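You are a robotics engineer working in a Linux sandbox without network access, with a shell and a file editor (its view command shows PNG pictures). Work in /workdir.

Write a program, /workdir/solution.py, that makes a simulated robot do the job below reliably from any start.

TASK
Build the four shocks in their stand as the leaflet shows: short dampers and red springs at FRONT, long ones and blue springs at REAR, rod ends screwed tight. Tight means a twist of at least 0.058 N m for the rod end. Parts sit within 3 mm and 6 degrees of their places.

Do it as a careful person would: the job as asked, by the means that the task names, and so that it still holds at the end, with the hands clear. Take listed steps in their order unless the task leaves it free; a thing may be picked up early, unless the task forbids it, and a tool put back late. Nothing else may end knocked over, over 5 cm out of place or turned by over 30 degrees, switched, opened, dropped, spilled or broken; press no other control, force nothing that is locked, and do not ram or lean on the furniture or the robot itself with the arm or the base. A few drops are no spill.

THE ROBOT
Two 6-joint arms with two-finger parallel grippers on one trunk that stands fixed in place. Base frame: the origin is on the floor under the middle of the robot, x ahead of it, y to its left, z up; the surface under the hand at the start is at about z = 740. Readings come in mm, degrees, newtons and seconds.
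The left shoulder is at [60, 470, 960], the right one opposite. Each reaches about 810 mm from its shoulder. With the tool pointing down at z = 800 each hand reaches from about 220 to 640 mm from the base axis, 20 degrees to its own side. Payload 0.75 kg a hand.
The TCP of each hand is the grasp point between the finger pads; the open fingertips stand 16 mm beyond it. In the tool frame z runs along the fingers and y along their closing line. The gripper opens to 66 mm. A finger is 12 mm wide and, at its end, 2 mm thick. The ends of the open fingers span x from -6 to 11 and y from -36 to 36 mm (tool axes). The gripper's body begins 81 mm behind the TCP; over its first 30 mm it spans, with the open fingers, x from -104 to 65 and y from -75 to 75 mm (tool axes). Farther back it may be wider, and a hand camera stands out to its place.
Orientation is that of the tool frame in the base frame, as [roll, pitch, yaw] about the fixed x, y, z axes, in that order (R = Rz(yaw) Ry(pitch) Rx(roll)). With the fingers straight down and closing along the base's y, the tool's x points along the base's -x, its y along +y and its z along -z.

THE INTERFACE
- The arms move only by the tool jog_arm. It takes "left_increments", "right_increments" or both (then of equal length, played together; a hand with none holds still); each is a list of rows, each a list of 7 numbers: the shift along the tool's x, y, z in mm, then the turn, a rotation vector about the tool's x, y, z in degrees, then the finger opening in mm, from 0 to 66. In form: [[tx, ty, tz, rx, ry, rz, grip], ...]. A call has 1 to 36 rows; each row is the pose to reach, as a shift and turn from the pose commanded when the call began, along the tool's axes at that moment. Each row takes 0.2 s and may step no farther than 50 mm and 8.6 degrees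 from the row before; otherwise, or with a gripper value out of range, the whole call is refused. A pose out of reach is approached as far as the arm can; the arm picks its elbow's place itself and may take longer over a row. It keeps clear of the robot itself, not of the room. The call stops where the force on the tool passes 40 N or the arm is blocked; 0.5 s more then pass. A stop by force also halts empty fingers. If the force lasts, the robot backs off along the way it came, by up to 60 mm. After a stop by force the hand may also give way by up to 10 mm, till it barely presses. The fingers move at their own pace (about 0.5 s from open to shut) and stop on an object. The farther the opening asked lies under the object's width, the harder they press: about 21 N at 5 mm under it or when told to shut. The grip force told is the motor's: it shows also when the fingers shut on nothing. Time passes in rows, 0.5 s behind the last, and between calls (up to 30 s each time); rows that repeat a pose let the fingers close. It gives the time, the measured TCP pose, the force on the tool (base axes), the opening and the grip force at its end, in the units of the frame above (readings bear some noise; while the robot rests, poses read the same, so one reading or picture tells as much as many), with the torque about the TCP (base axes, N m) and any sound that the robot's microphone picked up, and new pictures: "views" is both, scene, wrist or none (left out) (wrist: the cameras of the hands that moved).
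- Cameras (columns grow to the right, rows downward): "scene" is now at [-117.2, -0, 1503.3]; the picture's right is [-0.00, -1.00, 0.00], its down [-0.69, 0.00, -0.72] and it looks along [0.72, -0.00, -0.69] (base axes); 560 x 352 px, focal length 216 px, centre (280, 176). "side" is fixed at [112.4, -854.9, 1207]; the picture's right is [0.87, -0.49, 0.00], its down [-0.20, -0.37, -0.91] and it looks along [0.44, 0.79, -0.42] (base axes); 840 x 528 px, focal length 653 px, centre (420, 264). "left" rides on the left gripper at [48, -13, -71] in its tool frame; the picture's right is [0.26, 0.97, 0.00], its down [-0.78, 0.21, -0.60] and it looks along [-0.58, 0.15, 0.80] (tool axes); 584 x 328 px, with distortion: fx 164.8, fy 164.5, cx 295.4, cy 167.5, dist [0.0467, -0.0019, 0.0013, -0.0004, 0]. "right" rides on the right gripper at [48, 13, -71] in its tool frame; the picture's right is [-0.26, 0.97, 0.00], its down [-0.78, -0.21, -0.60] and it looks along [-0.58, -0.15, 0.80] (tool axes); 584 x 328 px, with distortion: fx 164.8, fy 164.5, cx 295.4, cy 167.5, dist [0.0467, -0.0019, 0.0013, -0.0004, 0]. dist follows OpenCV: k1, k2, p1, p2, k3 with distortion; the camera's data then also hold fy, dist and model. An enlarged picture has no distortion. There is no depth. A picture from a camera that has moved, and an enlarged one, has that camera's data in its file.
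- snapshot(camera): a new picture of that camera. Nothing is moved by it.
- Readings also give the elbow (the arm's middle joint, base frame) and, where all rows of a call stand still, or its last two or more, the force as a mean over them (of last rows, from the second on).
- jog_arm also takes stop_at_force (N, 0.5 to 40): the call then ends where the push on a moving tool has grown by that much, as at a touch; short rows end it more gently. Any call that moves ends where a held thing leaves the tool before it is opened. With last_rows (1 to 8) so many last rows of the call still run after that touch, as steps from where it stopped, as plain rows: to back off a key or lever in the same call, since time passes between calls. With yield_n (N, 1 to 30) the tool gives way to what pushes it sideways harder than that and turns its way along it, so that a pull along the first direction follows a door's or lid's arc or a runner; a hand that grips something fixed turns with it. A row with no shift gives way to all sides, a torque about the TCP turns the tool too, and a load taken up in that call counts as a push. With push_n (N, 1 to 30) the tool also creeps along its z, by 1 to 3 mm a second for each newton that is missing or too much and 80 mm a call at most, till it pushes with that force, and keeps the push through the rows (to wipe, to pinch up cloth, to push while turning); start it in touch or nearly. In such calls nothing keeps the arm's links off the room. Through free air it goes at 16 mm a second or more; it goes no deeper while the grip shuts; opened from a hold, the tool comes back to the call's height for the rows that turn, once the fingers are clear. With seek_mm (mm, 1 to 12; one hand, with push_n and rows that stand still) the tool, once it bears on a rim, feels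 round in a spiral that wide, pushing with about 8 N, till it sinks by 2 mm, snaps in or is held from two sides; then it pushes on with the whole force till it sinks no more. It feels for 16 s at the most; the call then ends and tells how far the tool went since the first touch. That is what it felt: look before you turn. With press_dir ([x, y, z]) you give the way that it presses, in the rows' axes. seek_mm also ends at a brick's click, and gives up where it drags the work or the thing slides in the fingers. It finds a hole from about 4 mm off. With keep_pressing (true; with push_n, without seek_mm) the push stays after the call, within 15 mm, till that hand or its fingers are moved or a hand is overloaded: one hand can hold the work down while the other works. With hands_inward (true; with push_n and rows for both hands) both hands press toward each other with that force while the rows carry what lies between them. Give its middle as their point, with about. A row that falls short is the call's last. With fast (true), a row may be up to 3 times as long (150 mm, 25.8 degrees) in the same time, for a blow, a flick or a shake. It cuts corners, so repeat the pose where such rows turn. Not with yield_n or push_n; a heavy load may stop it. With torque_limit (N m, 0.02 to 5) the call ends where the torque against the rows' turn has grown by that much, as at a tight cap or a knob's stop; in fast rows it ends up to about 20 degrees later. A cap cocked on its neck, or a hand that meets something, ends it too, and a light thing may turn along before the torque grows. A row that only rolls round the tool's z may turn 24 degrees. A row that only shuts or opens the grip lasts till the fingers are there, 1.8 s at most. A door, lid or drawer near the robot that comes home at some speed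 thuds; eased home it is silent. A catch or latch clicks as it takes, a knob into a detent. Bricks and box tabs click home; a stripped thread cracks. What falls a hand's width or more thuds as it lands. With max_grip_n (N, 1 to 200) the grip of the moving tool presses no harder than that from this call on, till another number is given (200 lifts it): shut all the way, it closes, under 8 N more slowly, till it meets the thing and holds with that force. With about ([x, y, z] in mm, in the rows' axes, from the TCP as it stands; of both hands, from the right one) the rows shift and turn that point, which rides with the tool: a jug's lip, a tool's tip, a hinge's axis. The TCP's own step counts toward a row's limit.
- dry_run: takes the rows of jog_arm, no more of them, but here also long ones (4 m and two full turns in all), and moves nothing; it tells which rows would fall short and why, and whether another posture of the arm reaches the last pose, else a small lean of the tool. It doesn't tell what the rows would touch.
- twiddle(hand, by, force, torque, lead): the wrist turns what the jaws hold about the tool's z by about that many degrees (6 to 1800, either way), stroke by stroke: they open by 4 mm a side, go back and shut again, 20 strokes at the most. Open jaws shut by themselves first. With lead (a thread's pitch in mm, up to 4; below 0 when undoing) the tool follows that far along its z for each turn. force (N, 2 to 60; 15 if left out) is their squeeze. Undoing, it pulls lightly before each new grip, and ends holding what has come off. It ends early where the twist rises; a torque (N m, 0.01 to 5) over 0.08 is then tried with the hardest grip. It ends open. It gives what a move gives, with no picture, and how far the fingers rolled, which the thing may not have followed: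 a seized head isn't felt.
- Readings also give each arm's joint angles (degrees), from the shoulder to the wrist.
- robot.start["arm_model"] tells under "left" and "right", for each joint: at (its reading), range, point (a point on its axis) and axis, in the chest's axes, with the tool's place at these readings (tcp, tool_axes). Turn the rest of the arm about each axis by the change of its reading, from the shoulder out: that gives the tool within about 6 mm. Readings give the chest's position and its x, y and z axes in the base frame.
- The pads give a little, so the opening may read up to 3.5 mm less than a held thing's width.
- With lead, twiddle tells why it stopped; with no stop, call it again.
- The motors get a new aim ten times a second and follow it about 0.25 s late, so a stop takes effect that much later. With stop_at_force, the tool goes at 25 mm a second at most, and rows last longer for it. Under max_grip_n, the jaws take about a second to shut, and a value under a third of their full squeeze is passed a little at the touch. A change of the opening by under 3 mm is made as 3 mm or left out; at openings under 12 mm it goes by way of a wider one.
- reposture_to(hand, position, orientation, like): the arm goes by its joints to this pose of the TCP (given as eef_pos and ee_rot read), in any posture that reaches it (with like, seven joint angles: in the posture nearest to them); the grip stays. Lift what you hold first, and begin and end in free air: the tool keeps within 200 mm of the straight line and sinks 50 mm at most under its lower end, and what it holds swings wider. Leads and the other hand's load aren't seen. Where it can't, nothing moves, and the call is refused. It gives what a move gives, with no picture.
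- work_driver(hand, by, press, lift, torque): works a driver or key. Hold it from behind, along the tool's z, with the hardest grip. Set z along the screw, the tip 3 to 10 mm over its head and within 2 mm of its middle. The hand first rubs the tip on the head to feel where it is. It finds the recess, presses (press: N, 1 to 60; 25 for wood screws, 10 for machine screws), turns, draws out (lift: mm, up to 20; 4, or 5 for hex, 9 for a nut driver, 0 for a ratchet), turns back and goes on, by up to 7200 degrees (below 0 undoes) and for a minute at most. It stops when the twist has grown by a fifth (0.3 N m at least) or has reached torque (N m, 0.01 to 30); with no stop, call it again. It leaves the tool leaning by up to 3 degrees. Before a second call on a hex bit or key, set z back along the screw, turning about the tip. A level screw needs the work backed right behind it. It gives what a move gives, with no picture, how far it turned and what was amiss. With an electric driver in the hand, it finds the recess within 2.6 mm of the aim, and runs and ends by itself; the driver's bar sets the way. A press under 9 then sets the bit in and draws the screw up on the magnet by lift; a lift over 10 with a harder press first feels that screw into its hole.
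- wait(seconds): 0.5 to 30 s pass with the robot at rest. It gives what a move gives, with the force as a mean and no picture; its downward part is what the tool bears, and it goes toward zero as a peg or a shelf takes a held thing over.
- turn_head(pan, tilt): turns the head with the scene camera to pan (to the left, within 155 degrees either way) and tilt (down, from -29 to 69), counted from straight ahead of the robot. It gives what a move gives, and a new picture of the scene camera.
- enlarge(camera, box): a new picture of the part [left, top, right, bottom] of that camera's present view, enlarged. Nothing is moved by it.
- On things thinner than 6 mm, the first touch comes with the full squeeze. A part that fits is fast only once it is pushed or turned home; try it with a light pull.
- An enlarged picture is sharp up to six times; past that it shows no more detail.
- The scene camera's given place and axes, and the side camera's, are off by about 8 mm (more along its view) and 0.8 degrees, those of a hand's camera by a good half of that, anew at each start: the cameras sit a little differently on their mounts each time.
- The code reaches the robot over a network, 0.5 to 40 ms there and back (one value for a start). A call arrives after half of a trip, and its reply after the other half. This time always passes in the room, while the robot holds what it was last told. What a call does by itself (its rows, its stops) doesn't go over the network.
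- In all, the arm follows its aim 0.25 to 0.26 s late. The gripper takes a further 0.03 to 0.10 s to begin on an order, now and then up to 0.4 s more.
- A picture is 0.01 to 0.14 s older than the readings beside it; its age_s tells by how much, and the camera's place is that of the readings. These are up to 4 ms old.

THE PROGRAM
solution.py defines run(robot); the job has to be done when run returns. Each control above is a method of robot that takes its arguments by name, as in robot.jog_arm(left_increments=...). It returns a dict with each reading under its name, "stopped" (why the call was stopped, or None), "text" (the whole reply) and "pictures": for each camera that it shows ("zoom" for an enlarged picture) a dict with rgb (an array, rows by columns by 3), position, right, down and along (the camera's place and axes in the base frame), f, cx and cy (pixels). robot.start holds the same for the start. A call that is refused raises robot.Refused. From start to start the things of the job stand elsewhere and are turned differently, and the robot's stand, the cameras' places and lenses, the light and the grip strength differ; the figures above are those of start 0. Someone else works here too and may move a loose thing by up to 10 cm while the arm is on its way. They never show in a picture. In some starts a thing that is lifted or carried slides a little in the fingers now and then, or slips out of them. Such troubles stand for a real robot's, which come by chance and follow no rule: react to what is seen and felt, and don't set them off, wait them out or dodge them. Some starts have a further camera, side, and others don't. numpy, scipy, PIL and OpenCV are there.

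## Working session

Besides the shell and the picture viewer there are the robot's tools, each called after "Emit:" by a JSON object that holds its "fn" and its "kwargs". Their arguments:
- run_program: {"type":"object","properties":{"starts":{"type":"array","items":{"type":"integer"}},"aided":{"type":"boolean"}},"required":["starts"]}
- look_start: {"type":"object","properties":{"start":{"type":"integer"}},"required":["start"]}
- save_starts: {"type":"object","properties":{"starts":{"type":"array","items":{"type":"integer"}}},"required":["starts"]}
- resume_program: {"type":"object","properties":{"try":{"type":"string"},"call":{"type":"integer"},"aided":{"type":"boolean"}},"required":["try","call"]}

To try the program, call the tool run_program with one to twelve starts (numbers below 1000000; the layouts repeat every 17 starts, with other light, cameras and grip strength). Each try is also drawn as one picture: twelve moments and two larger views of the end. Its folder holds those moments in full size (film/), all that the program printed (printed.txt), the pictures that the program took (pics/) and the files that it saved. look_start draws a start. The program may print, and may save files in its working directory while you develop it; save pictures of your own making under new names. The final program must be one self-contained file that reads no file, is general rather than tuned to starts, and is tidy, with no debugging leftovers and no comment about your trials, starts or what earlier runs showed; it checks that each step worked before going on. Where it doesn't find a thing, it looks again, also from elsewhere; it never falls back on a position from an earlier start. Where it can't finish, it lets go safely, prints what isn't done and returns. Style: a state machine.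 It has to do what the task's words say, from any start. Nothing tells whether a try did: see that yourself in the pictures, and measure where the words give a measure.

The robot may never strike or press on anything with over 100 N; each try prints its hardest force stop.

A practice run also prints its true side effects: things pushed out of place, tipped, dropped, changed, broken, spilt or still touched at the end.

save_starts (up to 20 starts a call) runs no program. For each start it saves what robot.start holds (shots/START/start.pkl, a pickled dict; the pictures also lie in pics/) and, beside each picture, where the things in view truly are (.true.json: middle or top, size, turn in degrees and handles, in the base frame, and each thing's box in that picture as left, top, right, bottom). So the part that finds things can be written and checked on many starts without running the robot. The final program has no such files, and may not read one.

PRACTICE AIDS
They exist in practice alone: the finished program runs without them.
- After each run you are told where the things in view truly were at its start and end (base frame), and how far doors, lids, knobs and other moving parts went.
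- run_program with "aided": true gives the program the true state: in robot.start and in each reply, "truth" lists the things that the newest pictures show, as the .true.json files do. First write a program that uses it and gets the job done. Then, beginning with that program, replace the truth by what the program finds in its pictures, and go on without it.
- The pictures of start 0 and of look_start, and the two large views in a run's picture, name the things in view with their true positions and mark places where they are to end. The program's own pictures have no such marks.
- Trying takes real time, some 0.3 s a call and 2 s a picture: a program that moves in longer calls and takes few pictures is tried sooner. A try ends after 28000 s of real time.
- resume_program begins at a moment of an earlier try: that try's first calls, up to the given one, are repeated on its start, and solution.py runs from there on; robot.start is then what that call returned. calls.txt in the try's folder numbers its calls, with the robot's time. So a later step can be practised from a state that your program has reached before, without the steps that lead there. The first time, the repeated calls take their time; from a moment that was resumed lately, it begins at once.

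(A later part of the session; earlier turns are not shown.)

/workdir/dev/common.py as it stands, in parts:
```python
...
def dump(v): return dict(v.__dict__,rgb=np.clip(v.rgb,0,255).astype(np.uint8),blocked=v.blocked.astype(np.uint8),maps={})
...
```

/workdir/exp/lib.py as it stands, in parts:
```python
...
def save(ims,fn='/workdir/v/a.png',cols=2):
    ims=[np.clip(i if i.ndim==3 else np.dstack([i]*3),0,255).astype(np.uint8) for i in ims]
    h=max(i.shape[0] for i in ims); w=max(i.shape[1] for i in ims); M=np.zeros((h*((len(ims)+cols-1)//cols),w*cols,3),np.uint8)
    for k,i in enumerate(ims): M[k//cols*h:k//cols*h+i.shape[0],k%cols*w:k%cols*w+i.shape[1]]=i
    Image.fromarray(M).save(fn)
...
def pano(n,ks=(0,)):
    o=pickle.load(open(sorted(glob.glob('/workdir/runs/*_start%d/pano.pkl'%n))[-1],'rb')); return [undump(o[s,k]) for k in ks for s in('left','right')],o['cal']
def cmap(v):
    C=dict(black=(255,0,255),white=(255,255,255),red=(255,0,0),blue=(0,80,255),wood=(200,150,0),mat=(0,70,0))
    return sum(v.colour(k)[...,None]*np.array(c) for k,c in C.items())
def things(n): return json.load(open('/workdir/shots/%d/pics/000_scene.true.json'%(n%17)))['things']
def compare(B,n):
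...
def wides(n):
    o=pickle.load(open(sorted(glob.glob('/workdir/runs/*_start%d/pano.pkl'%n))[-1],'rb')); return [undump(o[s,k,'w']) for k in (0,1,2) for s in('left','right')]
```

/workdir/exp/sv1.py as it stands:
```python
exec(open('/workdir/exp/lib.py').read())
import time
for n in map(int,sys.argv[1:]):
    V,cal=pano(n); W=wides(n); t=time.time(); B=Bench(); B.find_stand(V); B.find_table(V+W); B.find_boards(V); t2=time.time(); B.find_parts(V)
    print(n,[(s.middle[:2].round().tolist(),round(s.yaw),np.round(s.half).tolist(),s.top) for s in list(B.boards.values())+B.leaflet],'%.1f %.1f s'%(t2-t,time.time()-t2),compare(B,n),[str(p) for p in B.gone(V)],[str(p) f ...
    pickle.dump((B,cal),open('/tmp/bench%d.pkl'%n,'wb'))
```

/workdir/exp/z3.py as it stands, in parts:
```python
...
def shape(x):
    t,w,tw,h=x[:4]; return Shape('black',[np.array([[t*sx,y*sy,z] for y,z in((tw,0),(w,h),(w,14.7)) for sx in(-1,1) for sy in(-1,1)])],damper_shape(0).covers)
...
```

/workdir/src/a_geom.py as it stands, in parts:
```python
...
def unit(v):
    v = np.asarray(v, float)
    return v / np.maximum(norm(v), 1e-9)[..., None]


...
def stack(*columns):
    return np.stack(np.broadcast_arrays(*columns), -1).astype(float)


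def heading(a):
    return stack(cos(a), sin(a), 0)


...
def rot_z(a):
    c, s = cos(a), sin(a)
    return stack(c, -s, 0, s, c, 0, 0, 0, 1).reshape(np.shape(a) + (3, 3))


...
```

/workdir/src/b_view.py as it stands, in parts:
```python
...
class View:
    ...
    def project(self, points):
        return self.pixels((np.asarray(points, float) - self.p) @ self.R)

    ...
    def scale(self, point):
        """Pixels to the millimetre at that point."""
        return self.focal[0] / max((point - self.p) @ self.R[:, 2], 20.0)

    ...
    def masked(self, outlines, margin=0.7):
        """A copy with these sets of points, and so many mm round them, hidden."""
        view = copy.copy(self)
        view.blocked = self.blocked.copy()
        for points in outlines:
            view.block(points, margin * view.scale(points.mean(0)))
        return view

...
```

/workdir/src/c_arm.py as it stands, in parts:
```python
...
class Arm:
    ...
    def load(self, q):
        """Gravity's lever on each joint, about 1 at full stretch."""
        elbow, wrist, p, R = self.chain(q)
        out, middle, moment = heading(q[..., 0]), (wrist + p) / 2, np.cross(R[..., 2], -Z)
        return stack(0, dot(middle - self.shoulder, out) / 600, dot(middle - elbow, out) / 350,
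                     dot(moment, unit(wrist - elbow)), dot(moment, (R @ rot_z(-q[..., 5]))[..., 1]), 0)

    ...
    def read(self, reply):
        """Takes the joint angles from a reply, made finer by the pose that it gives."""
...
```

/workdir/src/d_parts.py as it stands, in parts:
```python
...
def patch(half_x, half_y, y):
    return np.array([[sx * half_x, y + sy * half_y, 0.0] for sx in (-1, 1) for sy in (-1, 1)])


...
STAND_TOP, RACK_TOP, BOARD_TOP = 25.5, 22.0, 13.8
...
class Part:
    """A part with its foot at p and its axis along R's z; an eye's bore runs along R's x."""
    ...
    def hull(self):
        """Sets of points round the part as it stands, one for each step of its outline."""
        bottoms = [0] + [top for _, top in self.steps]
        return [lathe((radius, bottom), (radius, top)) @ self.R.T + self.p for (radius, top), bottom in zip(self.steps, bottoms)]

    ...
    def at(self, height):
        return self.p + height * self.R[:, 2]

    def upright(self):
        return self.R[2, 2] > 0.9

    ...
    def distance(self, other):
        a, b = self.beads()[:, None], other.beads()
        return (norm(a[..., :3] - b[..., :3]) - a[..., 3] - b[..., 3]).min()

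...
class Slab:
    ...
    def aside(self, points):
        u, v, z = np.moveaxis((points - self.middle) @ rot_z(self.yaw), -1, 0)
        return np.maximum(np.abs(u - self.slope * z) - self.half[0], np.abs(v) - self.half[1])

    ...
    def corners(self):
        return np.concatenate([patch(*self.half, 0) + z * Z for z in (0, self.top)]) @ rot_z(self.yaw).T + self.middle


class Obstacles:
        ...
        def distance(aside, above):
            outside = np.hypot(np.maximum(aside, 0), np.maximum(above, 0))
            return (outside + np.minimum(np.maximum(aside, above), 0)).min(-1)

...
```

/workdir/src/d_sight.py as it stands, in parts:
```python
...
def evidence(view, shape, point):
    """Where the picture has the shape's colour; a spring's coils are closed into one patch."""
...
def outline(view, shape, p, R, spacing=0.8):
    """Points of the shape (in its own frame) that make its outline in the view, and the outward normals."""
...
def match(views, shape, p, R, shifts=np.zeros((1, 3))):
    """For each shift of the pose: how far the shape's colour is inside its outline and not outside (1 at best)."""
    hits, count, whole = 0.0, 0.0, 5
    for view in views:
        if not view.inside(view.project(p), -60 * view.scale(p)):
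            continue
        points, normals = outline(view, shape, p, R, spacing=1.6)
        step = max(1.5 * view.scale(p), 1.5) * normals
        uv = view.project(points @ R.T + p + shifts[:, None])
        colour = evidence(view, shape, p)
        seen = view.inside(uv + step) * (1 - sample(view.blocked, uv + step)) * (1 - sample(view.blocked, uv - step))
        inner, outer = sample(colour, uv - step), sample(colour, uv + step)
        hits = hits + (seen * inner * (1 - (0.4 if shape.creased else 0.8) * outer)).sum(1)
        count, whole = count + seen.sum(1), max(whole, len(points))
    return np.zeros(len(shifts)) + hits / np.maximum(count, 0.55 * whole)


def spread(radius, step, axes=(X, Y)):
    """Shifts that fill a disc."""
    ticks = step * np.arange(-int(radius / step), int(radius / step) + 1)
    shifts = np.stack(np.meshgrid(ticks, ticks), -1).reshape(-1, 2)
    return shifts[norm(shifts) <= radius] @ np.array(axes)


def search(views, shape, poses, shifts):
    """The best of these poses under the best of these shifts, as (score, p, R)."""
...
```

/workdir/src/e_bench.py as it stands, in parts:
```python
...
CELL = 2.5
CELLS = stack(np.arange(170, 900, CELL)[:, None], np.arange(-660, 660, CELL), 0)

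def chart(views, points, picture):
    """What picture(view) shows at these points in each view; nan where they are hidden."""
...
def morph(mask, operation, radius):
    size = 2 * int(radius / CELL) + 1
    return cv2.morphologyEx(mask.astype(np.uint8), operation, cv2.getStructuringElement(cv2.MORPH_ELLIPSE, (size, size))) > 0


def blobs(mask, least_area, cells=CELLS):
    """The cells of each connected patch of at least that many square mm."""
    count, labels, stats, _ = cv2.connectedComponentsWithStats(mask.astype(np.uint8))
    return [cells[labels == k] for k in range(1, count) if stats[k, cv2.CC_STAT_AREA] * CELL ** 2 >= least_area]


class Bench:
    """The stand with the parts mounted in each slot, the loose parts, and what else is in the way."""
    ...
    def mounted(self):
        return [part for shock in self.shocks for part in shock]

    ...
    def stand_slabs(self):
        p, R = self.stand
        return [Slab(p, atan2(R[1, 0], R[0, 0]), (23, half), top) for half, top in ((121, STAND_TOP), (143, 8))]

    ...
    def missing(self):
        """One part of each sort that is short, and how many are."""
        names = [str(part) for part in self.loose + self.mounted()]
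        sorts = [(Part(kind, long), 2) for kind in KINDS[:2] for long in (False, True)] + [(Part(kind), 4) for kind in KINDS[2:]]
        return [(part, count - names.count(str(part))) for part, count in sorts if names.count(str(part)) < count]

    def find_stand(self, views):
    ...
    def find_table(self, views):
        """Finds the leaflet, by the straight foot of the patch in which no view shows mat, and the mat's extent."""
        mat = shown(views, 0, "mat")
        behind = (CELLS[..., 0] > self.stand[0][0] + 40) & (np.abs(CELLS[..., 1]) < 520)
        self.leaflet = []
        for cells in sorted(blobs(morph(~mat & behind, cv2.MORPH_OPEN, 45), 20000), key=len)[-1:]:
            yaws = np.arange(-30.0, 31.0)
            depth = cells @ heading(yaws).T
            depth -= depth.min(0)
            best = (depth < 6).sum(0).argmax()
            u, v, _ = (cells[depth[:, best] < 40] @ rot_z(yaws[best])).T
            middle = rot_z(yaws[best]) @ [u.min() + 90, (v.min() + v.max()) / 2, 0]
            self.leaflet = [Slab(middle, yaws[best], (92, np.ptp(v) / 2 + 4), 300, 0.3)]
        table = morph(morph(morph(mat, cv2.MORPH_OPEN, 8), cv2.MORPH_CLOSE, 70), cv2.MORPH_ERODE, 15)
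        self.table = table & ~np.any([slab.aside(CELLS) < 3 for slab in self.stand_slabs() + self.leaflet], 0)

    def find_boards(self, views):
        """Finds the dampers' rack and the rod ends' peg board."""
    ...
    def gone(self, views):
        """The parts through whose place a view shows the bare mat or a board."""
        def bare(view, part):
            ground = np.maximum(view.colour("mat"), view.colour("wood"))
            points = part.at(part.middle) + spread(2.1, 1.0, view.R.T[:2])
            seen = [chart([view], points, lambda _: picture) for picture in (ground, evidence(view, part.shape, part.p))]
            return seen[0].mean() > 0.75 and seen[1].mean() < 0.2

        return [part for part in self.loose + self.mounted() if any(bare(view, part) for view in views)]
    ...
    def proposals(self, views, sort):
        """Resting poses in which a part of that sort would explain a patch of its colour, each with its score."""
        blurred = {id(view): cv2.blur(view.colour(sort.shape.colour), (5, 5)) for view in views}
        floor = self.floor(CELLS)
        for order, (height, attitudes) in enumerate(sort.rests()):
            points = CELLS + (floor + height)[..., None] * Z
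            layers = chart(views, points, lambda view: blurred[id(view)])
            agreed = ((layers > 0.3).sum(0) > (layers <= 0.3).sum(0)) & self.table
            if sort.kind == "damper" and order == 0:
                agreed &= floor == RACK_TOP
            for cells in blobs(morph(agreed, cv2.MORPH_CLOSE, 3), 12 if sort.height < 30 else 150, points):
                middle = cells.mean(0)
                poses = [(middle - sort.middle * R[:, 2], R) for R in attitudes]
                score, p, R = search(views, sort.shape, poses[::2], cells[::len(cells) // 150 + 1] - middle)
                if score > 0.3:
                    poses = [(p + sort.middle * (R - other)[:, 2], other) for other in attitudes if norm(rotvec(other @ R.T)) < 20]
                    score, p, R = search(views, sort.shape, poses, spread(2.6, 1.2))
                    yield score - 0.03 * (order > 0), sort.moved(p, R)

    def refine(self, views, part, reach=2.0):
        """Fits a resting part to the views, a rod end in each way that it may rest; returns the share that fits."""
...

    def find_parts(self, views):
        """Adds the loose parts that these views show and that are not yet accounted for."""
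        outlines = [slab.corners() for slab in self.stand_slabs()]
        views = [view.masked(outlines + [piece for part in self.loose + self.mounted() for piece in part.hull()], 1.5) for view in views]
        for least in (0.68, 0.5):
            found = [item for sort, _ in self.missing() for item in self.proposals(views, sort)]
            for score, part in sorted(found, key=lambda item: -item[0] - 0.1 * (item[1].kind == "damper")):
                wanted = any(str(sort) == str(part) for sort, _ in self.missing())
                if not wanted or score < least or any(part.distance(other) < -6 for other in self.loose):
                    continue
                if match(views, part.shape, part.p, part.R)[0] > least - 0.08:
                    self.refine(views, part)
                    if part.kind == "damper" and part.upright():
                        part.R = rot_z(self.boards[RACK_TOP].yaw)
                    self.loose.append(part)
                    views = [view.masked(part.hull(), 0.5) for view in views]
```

```bash
cd /workdir && python3 - <<'E'
s=open('src/e_bench.py').read()
s=s.replace("CELLS = stack(np.arange(170, 900, CELL)","CELLS = stack(np.arange(170, 880, CELL)")
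s=s.replace('''        self.leaflet = []
        for cells in sorted(blobs(morph(~mat & behind, cv2.MORPH_OPEN, 45), 20000), key=len)[-1:]:''','''        self.leaflet, hidden = [], morph(~morph(mat, cv2.MORPH_OPEN, 4) & behind, cv2.MORPH_OPEN, 45)
        for cells in sorted(blobs(hidden, 20000), key=len)[-1:]:''')
s=s.replace("(92, np.ptp(v) / 2 + 4), 300, 0.3)]","(92, 218 + abs(np.ptp(v) / 2 - 214)), 300, 0.3)]")
s=s.replace('''        self.table = table & ~np.any([slab.aside(CELLS) < 3 for slab in self.stand_slabs() + self.leaflet], 0)''','''        self.table = table & ~hidden & ~np.any([slab.aside(CELLS) < 3 for slab in self.stand_slabs()], 0)''')
s=s.replace('''        outlines = [slab.corners() for slab in self.stand_slabs()]''','''        outlines = [slab.corners() for slab in self.stand_slabs() + self.leaflet]''')
open('src/e_bench.py','w').write(s)
s=open('src/d_parts.py').read()
s=s.replace('''        return np.concatenate([patch(*self.half, 0) + z * Z for z in (0, self.top)]) @ rot_z(self.yaw).T + self.middle''','''        levels = [patch(*self.half, 0) + [2 * self.slope * z, 0, z] for z in (0, self.top)]
        return np.concatenate(levels) @ rot_z(self.yaw).T + self.middle''')
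open('src/d_parts.py','w').write(s)
E
python3 exp/sv1.py 0 1 2 4 6; python3 - <<'E'
exec(open('/workdir/exp/lib.py').read())
ims=[]
for n in (0,2,6):
    V,cal=pano(n); B=pickle.load(open('/tmp/bench%d.pkl'%n,'rb'))[0]
    for v in V:
        c=v.project(B.boards[BOARD_TOP].middle).astype(int); I=v.rgb.copy()
        for P in B.loose:
            if P.kind=='rod end':
                for u in v.project(outline(v,P.shape,P.p,P.R,2)[0]@P.R.T+P.p): I[int(round(u[1]))%I.shape[0],int(round(u[0]))%I.shape[1]]=(255,0,255)
        sl=(slice(max(c[1]-75,0),c[1]+75),slice(max(c[0]-130,0),c[0]+130))
        ims+=[cv2.resize(I[sl][::-1,::-1],None,fx=1.6,fy=1.6),cv2.resize(cmap(v)[sl][::-1,::-1],None,fx=1.6,fy=1.6)]
save(ims,cols=4)
E
```

```text
0 [([552.0, -352.0], 5, [23.0, 85.0], 13.8), ([601.0, 216.0], 0, [32.0, 97.0], 22.0), ([779.0, -34.0], 3, [92.0, 223.0], 300)] 0.6 2.8 s [] ['rod end'] ['rod end', 'rod end', 'rod end']
1 [([528.0, -205.0], 5, [23.0, 85.0], 13.8), ([602.0, 319.0], -2, [32.0, 100.0], 22.0), ([768.0, 64.0], 0, [92.0, 223.0], 300)] 0.5 2.6 s [] [] ['rod end', 'rod end', 'rod end']
2 [([581.0, 233.0], 7, [33.0, 98.0], 22.0), ([626.0, -216.0], -4, [23.0, 86.0], 13.8), ([780.0, 106.0], 10, [92.0, 249.0], 300)] 0.5 3.0 s ['rod end [ 632. -136.   19.] err [-2. -0.  1.] tilt 85/98', 'yaw [ 627. -195.   26.] 14', 'yaw [ 624. -237.   26.] 20'] [] ['rod end', 'rod end', 'rod end', 'rod end']
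4 [([499.0, -223.0], 30, [23.0, 85.0], 13.8), ([566.0, 331.0], -8, [32.0, 100.0], 22.0), ([760.0, 45.0], 4, [92.0, 223.0], 300)] 0.5 2.2 s [] [] ['rod end', 'rod end']
6 [([591.0, 315.0], 0, [32.0, 98.0], 22.0), ([706.0, -231.0], -38, [24.0, 85.0], 13.8), ([776.0, 111.0], 14, [92.0, 227.0], 300)] 0.5 2.8 s ['MISSING long damper [586. 242.  69.]', 'MISSING rod end [ 712. -203.   19.]', 'yaw [ 692. -248.   26.] -60', 'EXTRA rod end [669. 342.   5.]'] [] []
```

View /workdir/v/a.png

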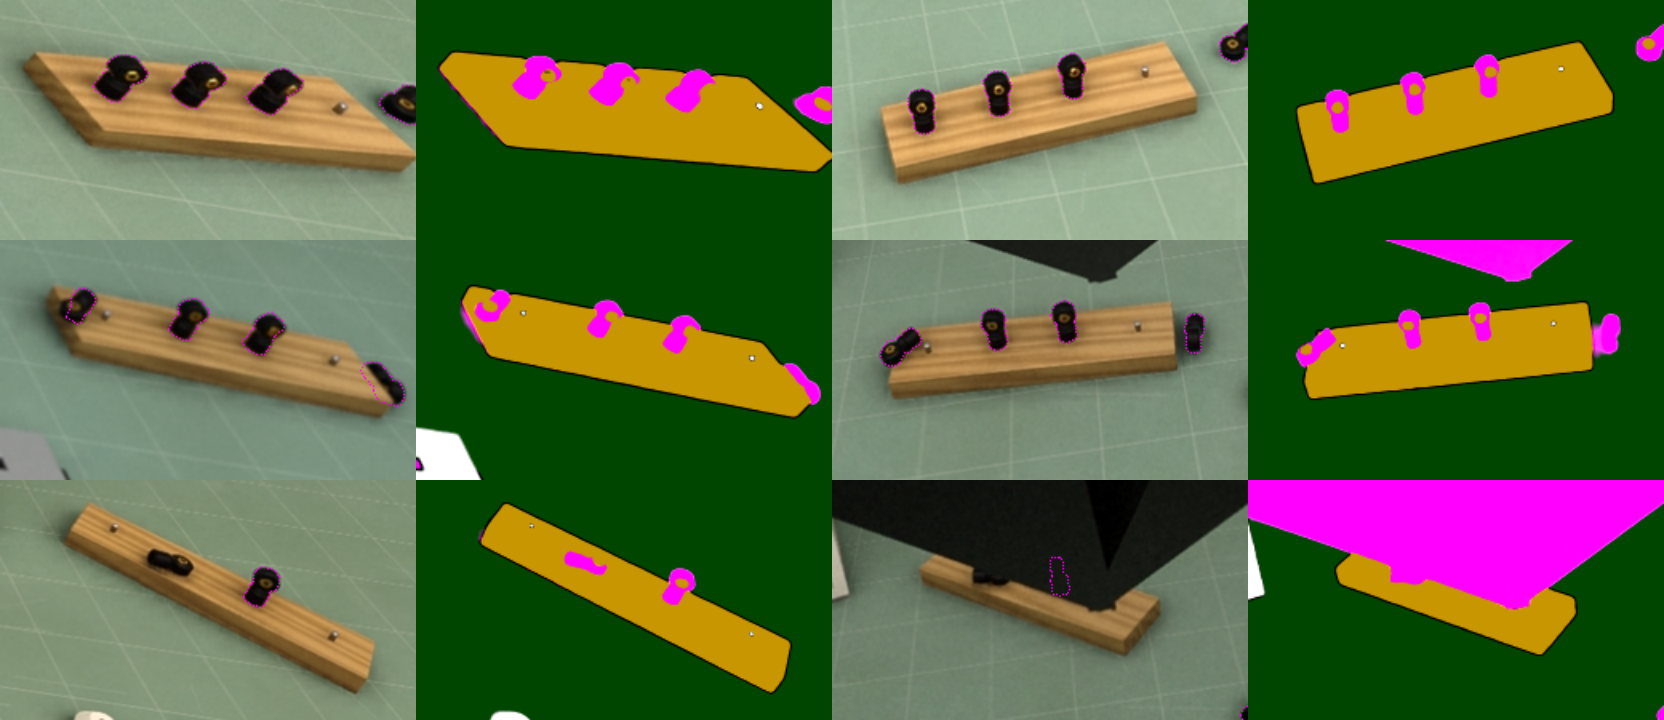

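```bash
cd /workdir && python3 - <<'E'
s=open('src/e_bench.py').read()
s=s.replace("for slab in self.stand_slabs() + self.leaflet]\n        views","for slab in self.stand_slabs()]\n        views")
s=s.replace('''            points = part.at(part.middle) + spread(2.1, 1.0, view.R.T[:2])
            seen = [chart([view], points, lambda _: picture) for picture in (ground, evidence(view, part.shape, part.p))]
            return seen[0].mean() > 0.75 and seen[1].mean() < 0.2
''','''            heights = part.middle + part.height * np.linspace(-0.15, 0.15 + 0.25 * (part.kind == "rod end"), 5)
            points = np.array([part.at(h) + spread(3.1, 1.5, view.R.T[:2]) for h in heights])
            seen = [chart([view], points, lambda _: picture) for picture in (ground, evidence(view, part.shape, part.p))]
            return seen[0].mean() > 0.75 and seen[1].mean() < 0.05
''')
a=s.index("    def find_parts")
s=s[:a]+'''    def find_parts(self, views, least):
        """Adds the loose parts, not yet accounted for, that match these views at least that well."""
        outlines = [slab.corners() for slab in self.stand_slabs()]
        views = [view.masked(outlines + [piece for part in self.loose + self.mounted() for piece in part.hull()], 1.5) for view in views]
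        found = [item for sort, _ in self.missing() for item in self.proposals(views, sort) if item[0] > least]
        for _, part in sorted(found, key=lambda item: -item[0] - 0.1 * (item[1].kind == "damper")):
            wanted = any(str(sort) == str(part) for sort, _ in self.missing())
            apart = all(part.distance(other) > -6 for other in self.loose)
            if wanted and apart and match(views, part.shape, part.p, part.R)[0] > least - 0.08:
                self.refine(views, part)
                if part.kind == "damper" and part.upright():
                    part.R = rot_z(self.boards[RACK_TOP].yaw)
                self.loose.append(part)
                views = [view.masked(part.hull(), 0.5) for view in views]
'''
open('src/e_bench.py','w').write(s)
s=open('src/d_parts.py').read()
s=s.replace('''        levels = [patch(*self.half, 0) + [2 * self.slope * z, 0, z] for z in (0, self.top)]
        return np.concatenate(levels) @ rot_z(self.yaw).T + self.middle''','''        return np.concatenate([patch(*self.half, 0) + z * Z for z in (0, self.top)]) @ rot_z(self.yaw).T + self.middle''')
open('src/d_parts.py','w').write(s)
E
cat > exp/sv1.py <<'E'
exec(open('/workdir/exp/lib.py').read())
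import time
for n in map(int,sys.argv[1:]):
    V,cal=pano(n); W=wides(n); t=time.time(); B=Bench(); B.find_stand(V); B.find_table(V+W)
    for k,least in enumerate((.7,.66,.5)):
        V=pano(n,range(k+1))[0]; B.find_boards(V); B.find_parts(V,least)
        if not B.missing(): break
    print(n,k,'%.1f s'%(time.time()-t),compare(B,n),[str(p) for p in B.gone(V)],[str(p) for p in B.gone(W[:2])])
    pickle.dump((B,cal),open('/tmp/bench%d.pkl'%n,'wb'))
E
python3 exp/sv1.py 0 1 2 3 4 5 6 7 8
```

```text
0 1 4.2 s [] [] ['rod end', 'rod end', 'rod end']
1 0 3.1 s [] [] ['rod end']
2 2 6.4 s ['rod end [ 632. -136.   19.] err [-2. -0.  1.] tilt 85/98', 'yaw [ 624. -237.   26.] 20', 'MISSING rod end [ 619. -311.    7.]', 'EXTRA rod end [867. 516.   5.]'] ['rod end'] ['rod end']
3 2 5.0 s [] [] []
4 1 3.7 s ['MISSING rod end [576. -85.   5.]', 'EXTRA rod end [869. 389.   5.]'] [] []
5 0 3.1 s [] [] []
6 0 3.1 s ['MISSING rod end [ 712. -203.   19.]', 'yaw [ 692. -248.   26.] -60', 'EXTRA rod end [852. 466.   5.]'] [] []
7 2 9.6 s ['MISSING long damper [591. 287.  69.]', 'EXTRA long damper [ 196. -592.   16.]'] [] ['rod end', 'rod end', 'rod end']
8 0 2.7 s [] [] ['rod end', 'rod end']
```

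```bash
cd /workdir && python3 - <<'E'
exec(open('/workdir/exp/lib.py').read())
ims=[]
for n,c in ((2,(867,516,5)),(2,(619,-311,7)),(4,(576,-85,5)),(7,(591,287,60)),(7,(196,-592,16))):
    V,cal=pano(n,(0,1,2))
    for v in V:
        u=v.project(np.array(c,float)); M=np.array([[-1.5,0,130+1.5*u[0]],[0,-1.5,90+1.5*u[1]]])
        I=cv2.warpAffine(v.rgb+v.blocked[...,None]*[0,0,60],M,(260,180)); I[90,:20]=255; I[:20,130]=255; ims.append(I)
save(ims,cols=6)
E
```

```text
(no output)
```

View /workdir/v/a.png

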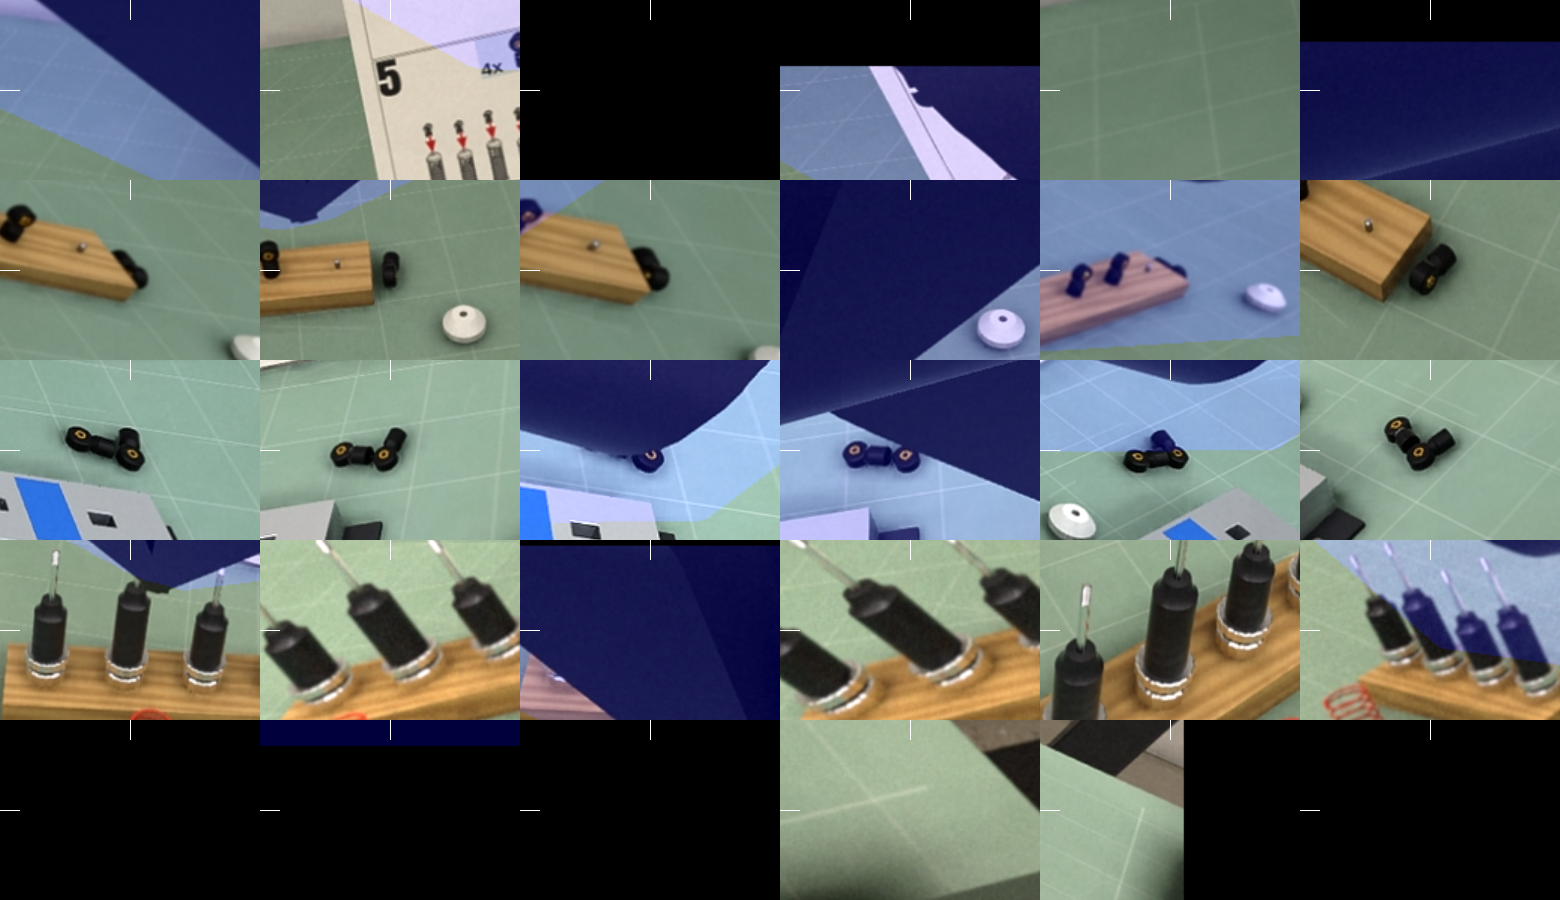

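```bash
cd /workdir && python3 - <<'E'
exec(open('/workdir/exp/lib.py').read())
n=7
V,cal=pano(n); B=pickle.load(open('/tmp/bench%d.pkl'%n,'rb'))[0]
for L in (0,1): print([('%.2f'%s,p.p.round()) for s,p in B.proposals(V,Part('damper',L)) if p.upright()])
ims=[]
for v in V:
    u=v.project(np.array((591,287,60.))); M=np.array([[-1.5,0,200+1.5*u[0]],[0,-1.5,140+1.5*u[1]]])
    ims+=[cv2.warpAffine(x,M,(400,280)) for x in (v.rgb,cmap(v).astype(np.float32))]; print(v.mat,v.rgb[int(u[1]),int(u[0])-8:int(u[0])+9:4])
save(ims,cols=4)
E
```

```text
[('0.69', array([584., 334.,   7.])), ('0.59', array([591., 288.,   7.])), ('0.69', array([598., 239.,   7.])), ('0.62', array([605., 192.,   7.]))]
[('0.32', array([584., 334.,   7.])), ('0.68', array([590., 286.,   7.])), ('0.37', array([599., 240.,   7.])), ('0.73', array([605., 192.,   7.]))]
[156.6  178.66 152.52] [[33. 32. 25.]
 [34. 31. 26.]
 [33. 30. 28.]
 [30. 29. 26.]
 [35. 32. 27.]]
[175.74 196.14 162.46] [[32. 30. 24.]
 [31. 30. 25.]
 [35. 34. 31.]
 [32. 31. 27.]
 [33. 33. 30.]]
```

View /workdir/v/a.png

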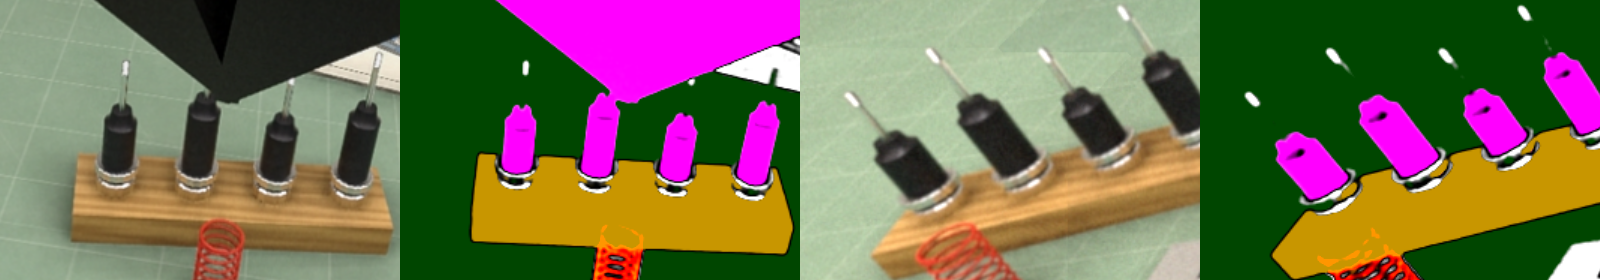

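```bash
cd /workdir && python3 - <<'E'
exec(open('/workdir/exp/lib.py').read())
for n in (7,3,0):
  V,cal=pano(n,(0,1,2)); 
  t=[t for t in things(n) if 'short' in t['name']][0]; P=Part('damper',0,np.r_[t['centre'][:2],7.3])
  for v in V:
    ray=unit(P.p-v.p); a=unit(np.cross(Z,ray)); b=np.cross(ray,a)
    s,p,R=search([v],P.shape,[(P.p,P.R)],spread(6,.5,(a,b))); print(n,'%.2f'%s,(p-P.p)@np.array([a,b]).T,v.errors,'%.2f'%v.scale(P.p))
E
```

```text
7 0.96 [ 0.5 -1.5] [0.03 0.04 0.04 0.   0.   0.  ] 1.07
7 0.86 [ 0.5 -1.5] [0.04 0.04 0.05 0.   0.01 0.  ] 1.09
7 0.00 [ 0. -6.] [0.03 0.03 0.03 0.   0.   0.  ] 1.17
7 0.88 [ 0.5 -1.5] [0.04 0.04 0.03 0.   0.01 0.  ] 1.27
7 0.97 [ 1. -2.] [0.03 0.03 0.03 0.   0.   0.  ] 1.38
7 0.28 [-0.5 -5.5] [0.04 0.03 0.04 0.   0.01 0.  ] 0.94
3 0.97 [ 0.  -1.5] [0.03 0.04 0.04 0.   0.   0.  ] 1.06
3 0.97 [-0.  -1.5] [0.03 0.04 0.04 0.   0.   0.  ] 1.09
3 0.00 [ 0. -6.] [0.04 0.04 0.03 0.   0.   0.  ] 1.16
3 0.98 [-0.  -1.5] [0.04 0.04 0.03 0.   0.01 0.  ] 1.27
3 0.93 [ 0.  -1.5] [0.03 0.03 0.03 0.   0.   0.  ] 1.38
3 0.00 [-0. -6.] [0.03 0.03 0.04 0.   0.   0.  ] 0.92
0 0.96 [ 0. -4.] [0.04 0.04 0.04 0.   0.   0.  ] 1.09
0 0.97 [ 0.  -1.5] [0.03 0.04 0.04 0.   0.   0.  ] 1.09
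0 0.00 [-0. -6.] [0.04 0.04 0.03 0.   0.01 0.  ] 1.20
0 0.96 [-0.  -1.5] [0.03 0.03 0.03 0.   0.   0.  ] 1.25
0 0.94 [ 0.5 -1.5] [0.04 0.03 0.04 0.   0.   0.  ] 1.34
0 0.57 [ 0.  -1.5] [0.03 0.03 0.03 0.   0.   0.  ] 0.96
```

```bash
cd /workdir && python3 - <<'E'
s=open('src/d_sight.py').read()
s=s.replace("step = max(1.5 * view.scale(p), 1.5) * normals","step = (1.2 * view.scale(p) + 1.0) * normals")
open('src/d_sight.py','w').write(s)
s=open('src/e_bench.py').read()
s=s.replace('''        found = [item for sort, _ in self.missing() for item in self.proposals(views, sort) if item[0] > least]
''','''        low = [view.masked([slab.corners() for slab in self.leaflet]) for view in views]
        found = [item for sort, _ in self.missing() for item in self.proposals(low if sort.height < 30 else views, sort)]
''').replace("for _, part in sorted(found,","for score, part in sorted(found,").replace("if wanted and apart and match(","if wanted and apart and score > least and match(")
s=s.replace("CELLS = stack(np.arange(170, 880, CELL)","CELLS = stack(np.arange(190, 860, CELL)")
open('src/e_bench.py','w').write(s)
E
python3 exp/sv1.py 0 1 2 3 4 5 6 7 8
```

```text
0 1 3.7 s ['MISSING short damper [596. 191.  61.]', 'MISSING long damper [596. 239.  69.]', 'EXTRA short damper [611. 254.   7.]', 'EXTRA long damper [581. 178.   7.]'] [] ['rod end', 'rod end', 'rod end']
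1 0 2.7 s [] [] ['rod end']
2 2 4.9 s ['rod end [ 632. -136.   19.] err [-2. -0.  1.] tilt 85/98', 'yaw [ 627. -195.   26.] 66', 'yaw [ 624. -237.   26.] 20', 'MISSING rod end [ 619. -311.    7.]', 'EXTRA rod end [ 193. -653.    0.]'] [] ['rod end']
3 1 3.2 s [] [] []
4 1 2.8 s [] [] []
5 0 2.6 s [] [] []
6 0 2.4 s ['yaw [ 692. -248.   26.] -60'] [] ['rod end']
7 1 3.2 s [] [] ['rod end', 'rod end', 'rod end']
8 0 2.2 s [] [] ['rod end', 'rod end']
```

```bash
cd /workdir && python3 - <<'E'
s=open('src/d_sight.py').read()
s=s.replace("np.maximum(count, 0.55 * whole)","np.maximum(count, 0.62 * whole * min(len(views), 2))")
open('src/d_sight.py','w').write(s)
s=open('src/e_bench.py').read()
s=s.replace('''    return cv2.morphologyEx(mask.astype(np.uint8), operation, cv2.getStructuringElement(cv2.MORPH_ELLIPSE, (size, size))) > 0''','''    disc = cv2.getStructuringElement(cv2.MORPH_ELLIPSE, (size, size))
    return cv2.morphologyEx(np.pad(mask, size).astype(np.uint8), operation, disc)[size:-size, size:-size] > 0''')
s=s.replace('''                agreed &= floor == RACK_TOP
''','''                rack = self.boards.get(RACK_TOP)
                agreed &= rack is not None and (floor == RACK_TOP) & (np.abs((CELLS - rack.middle) @ heading(rack.yaw)) < 12)
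''')
open('src/e_bench.py','w').write(s)
E
sed -i 's/(.7,.66,.5)/(.8,.7,.5)/' exp/sv1.py; python3 exp/sv1.py 0 1 2 3 4 5 6 7 8;  python3 - <<'E'
exec(open('/workdir/exp/lib.py').read())
n=2
B=pickle.load(open('/tmp/bench%d.pkl'%n,'rb'))[0]
for ks in ((0,),(0,1,2)):
    V,cal=pano(n,ks); print([('%.2f'%s,p.at(9).round().tolist()) for s,p in B.proposals(V,Part('rod end')) if p.p[1]<-280])
E
```

```text
0 1 3.5 s [] [] ['rod end', 'rod end', 'rod end']
1 0 2.6 s [] [] ['rod end']
2 2 5.1 s ['rod end [ 632. -136.   19.] err [-2. -0.  1.] tilt 85/98', 'yaw [ 627. -195.   26.] 66', 'yaw [ 624. -237.   26.] 20'] [] ['rod end']
3 2 4.7 s [] [] []
4 2 4.5 s [] [] []
5 1 3.5 s [] [] []
6 2 4.6 s ['yaw [ 692. -248.   26.] -60'] [] ['rod end']
7 1 3.9 s [] [] ['rod end', 'rod end', 'rod end']
8 1 3.0 s [] [] ['rod end', 'rod end']
[('0.45', [614.0, -310.0, 9.0]), ('0.56', [624.0, -311.0, 5.0]), ('0.62', [621.0, -311.0, 6.0])]
[('0.39', [614.0, -310.0, 9.0]), ('0.53', [619.0, -311.0, 5.0]), ('0.59', [621.0, -311.0, 6.0])]
```

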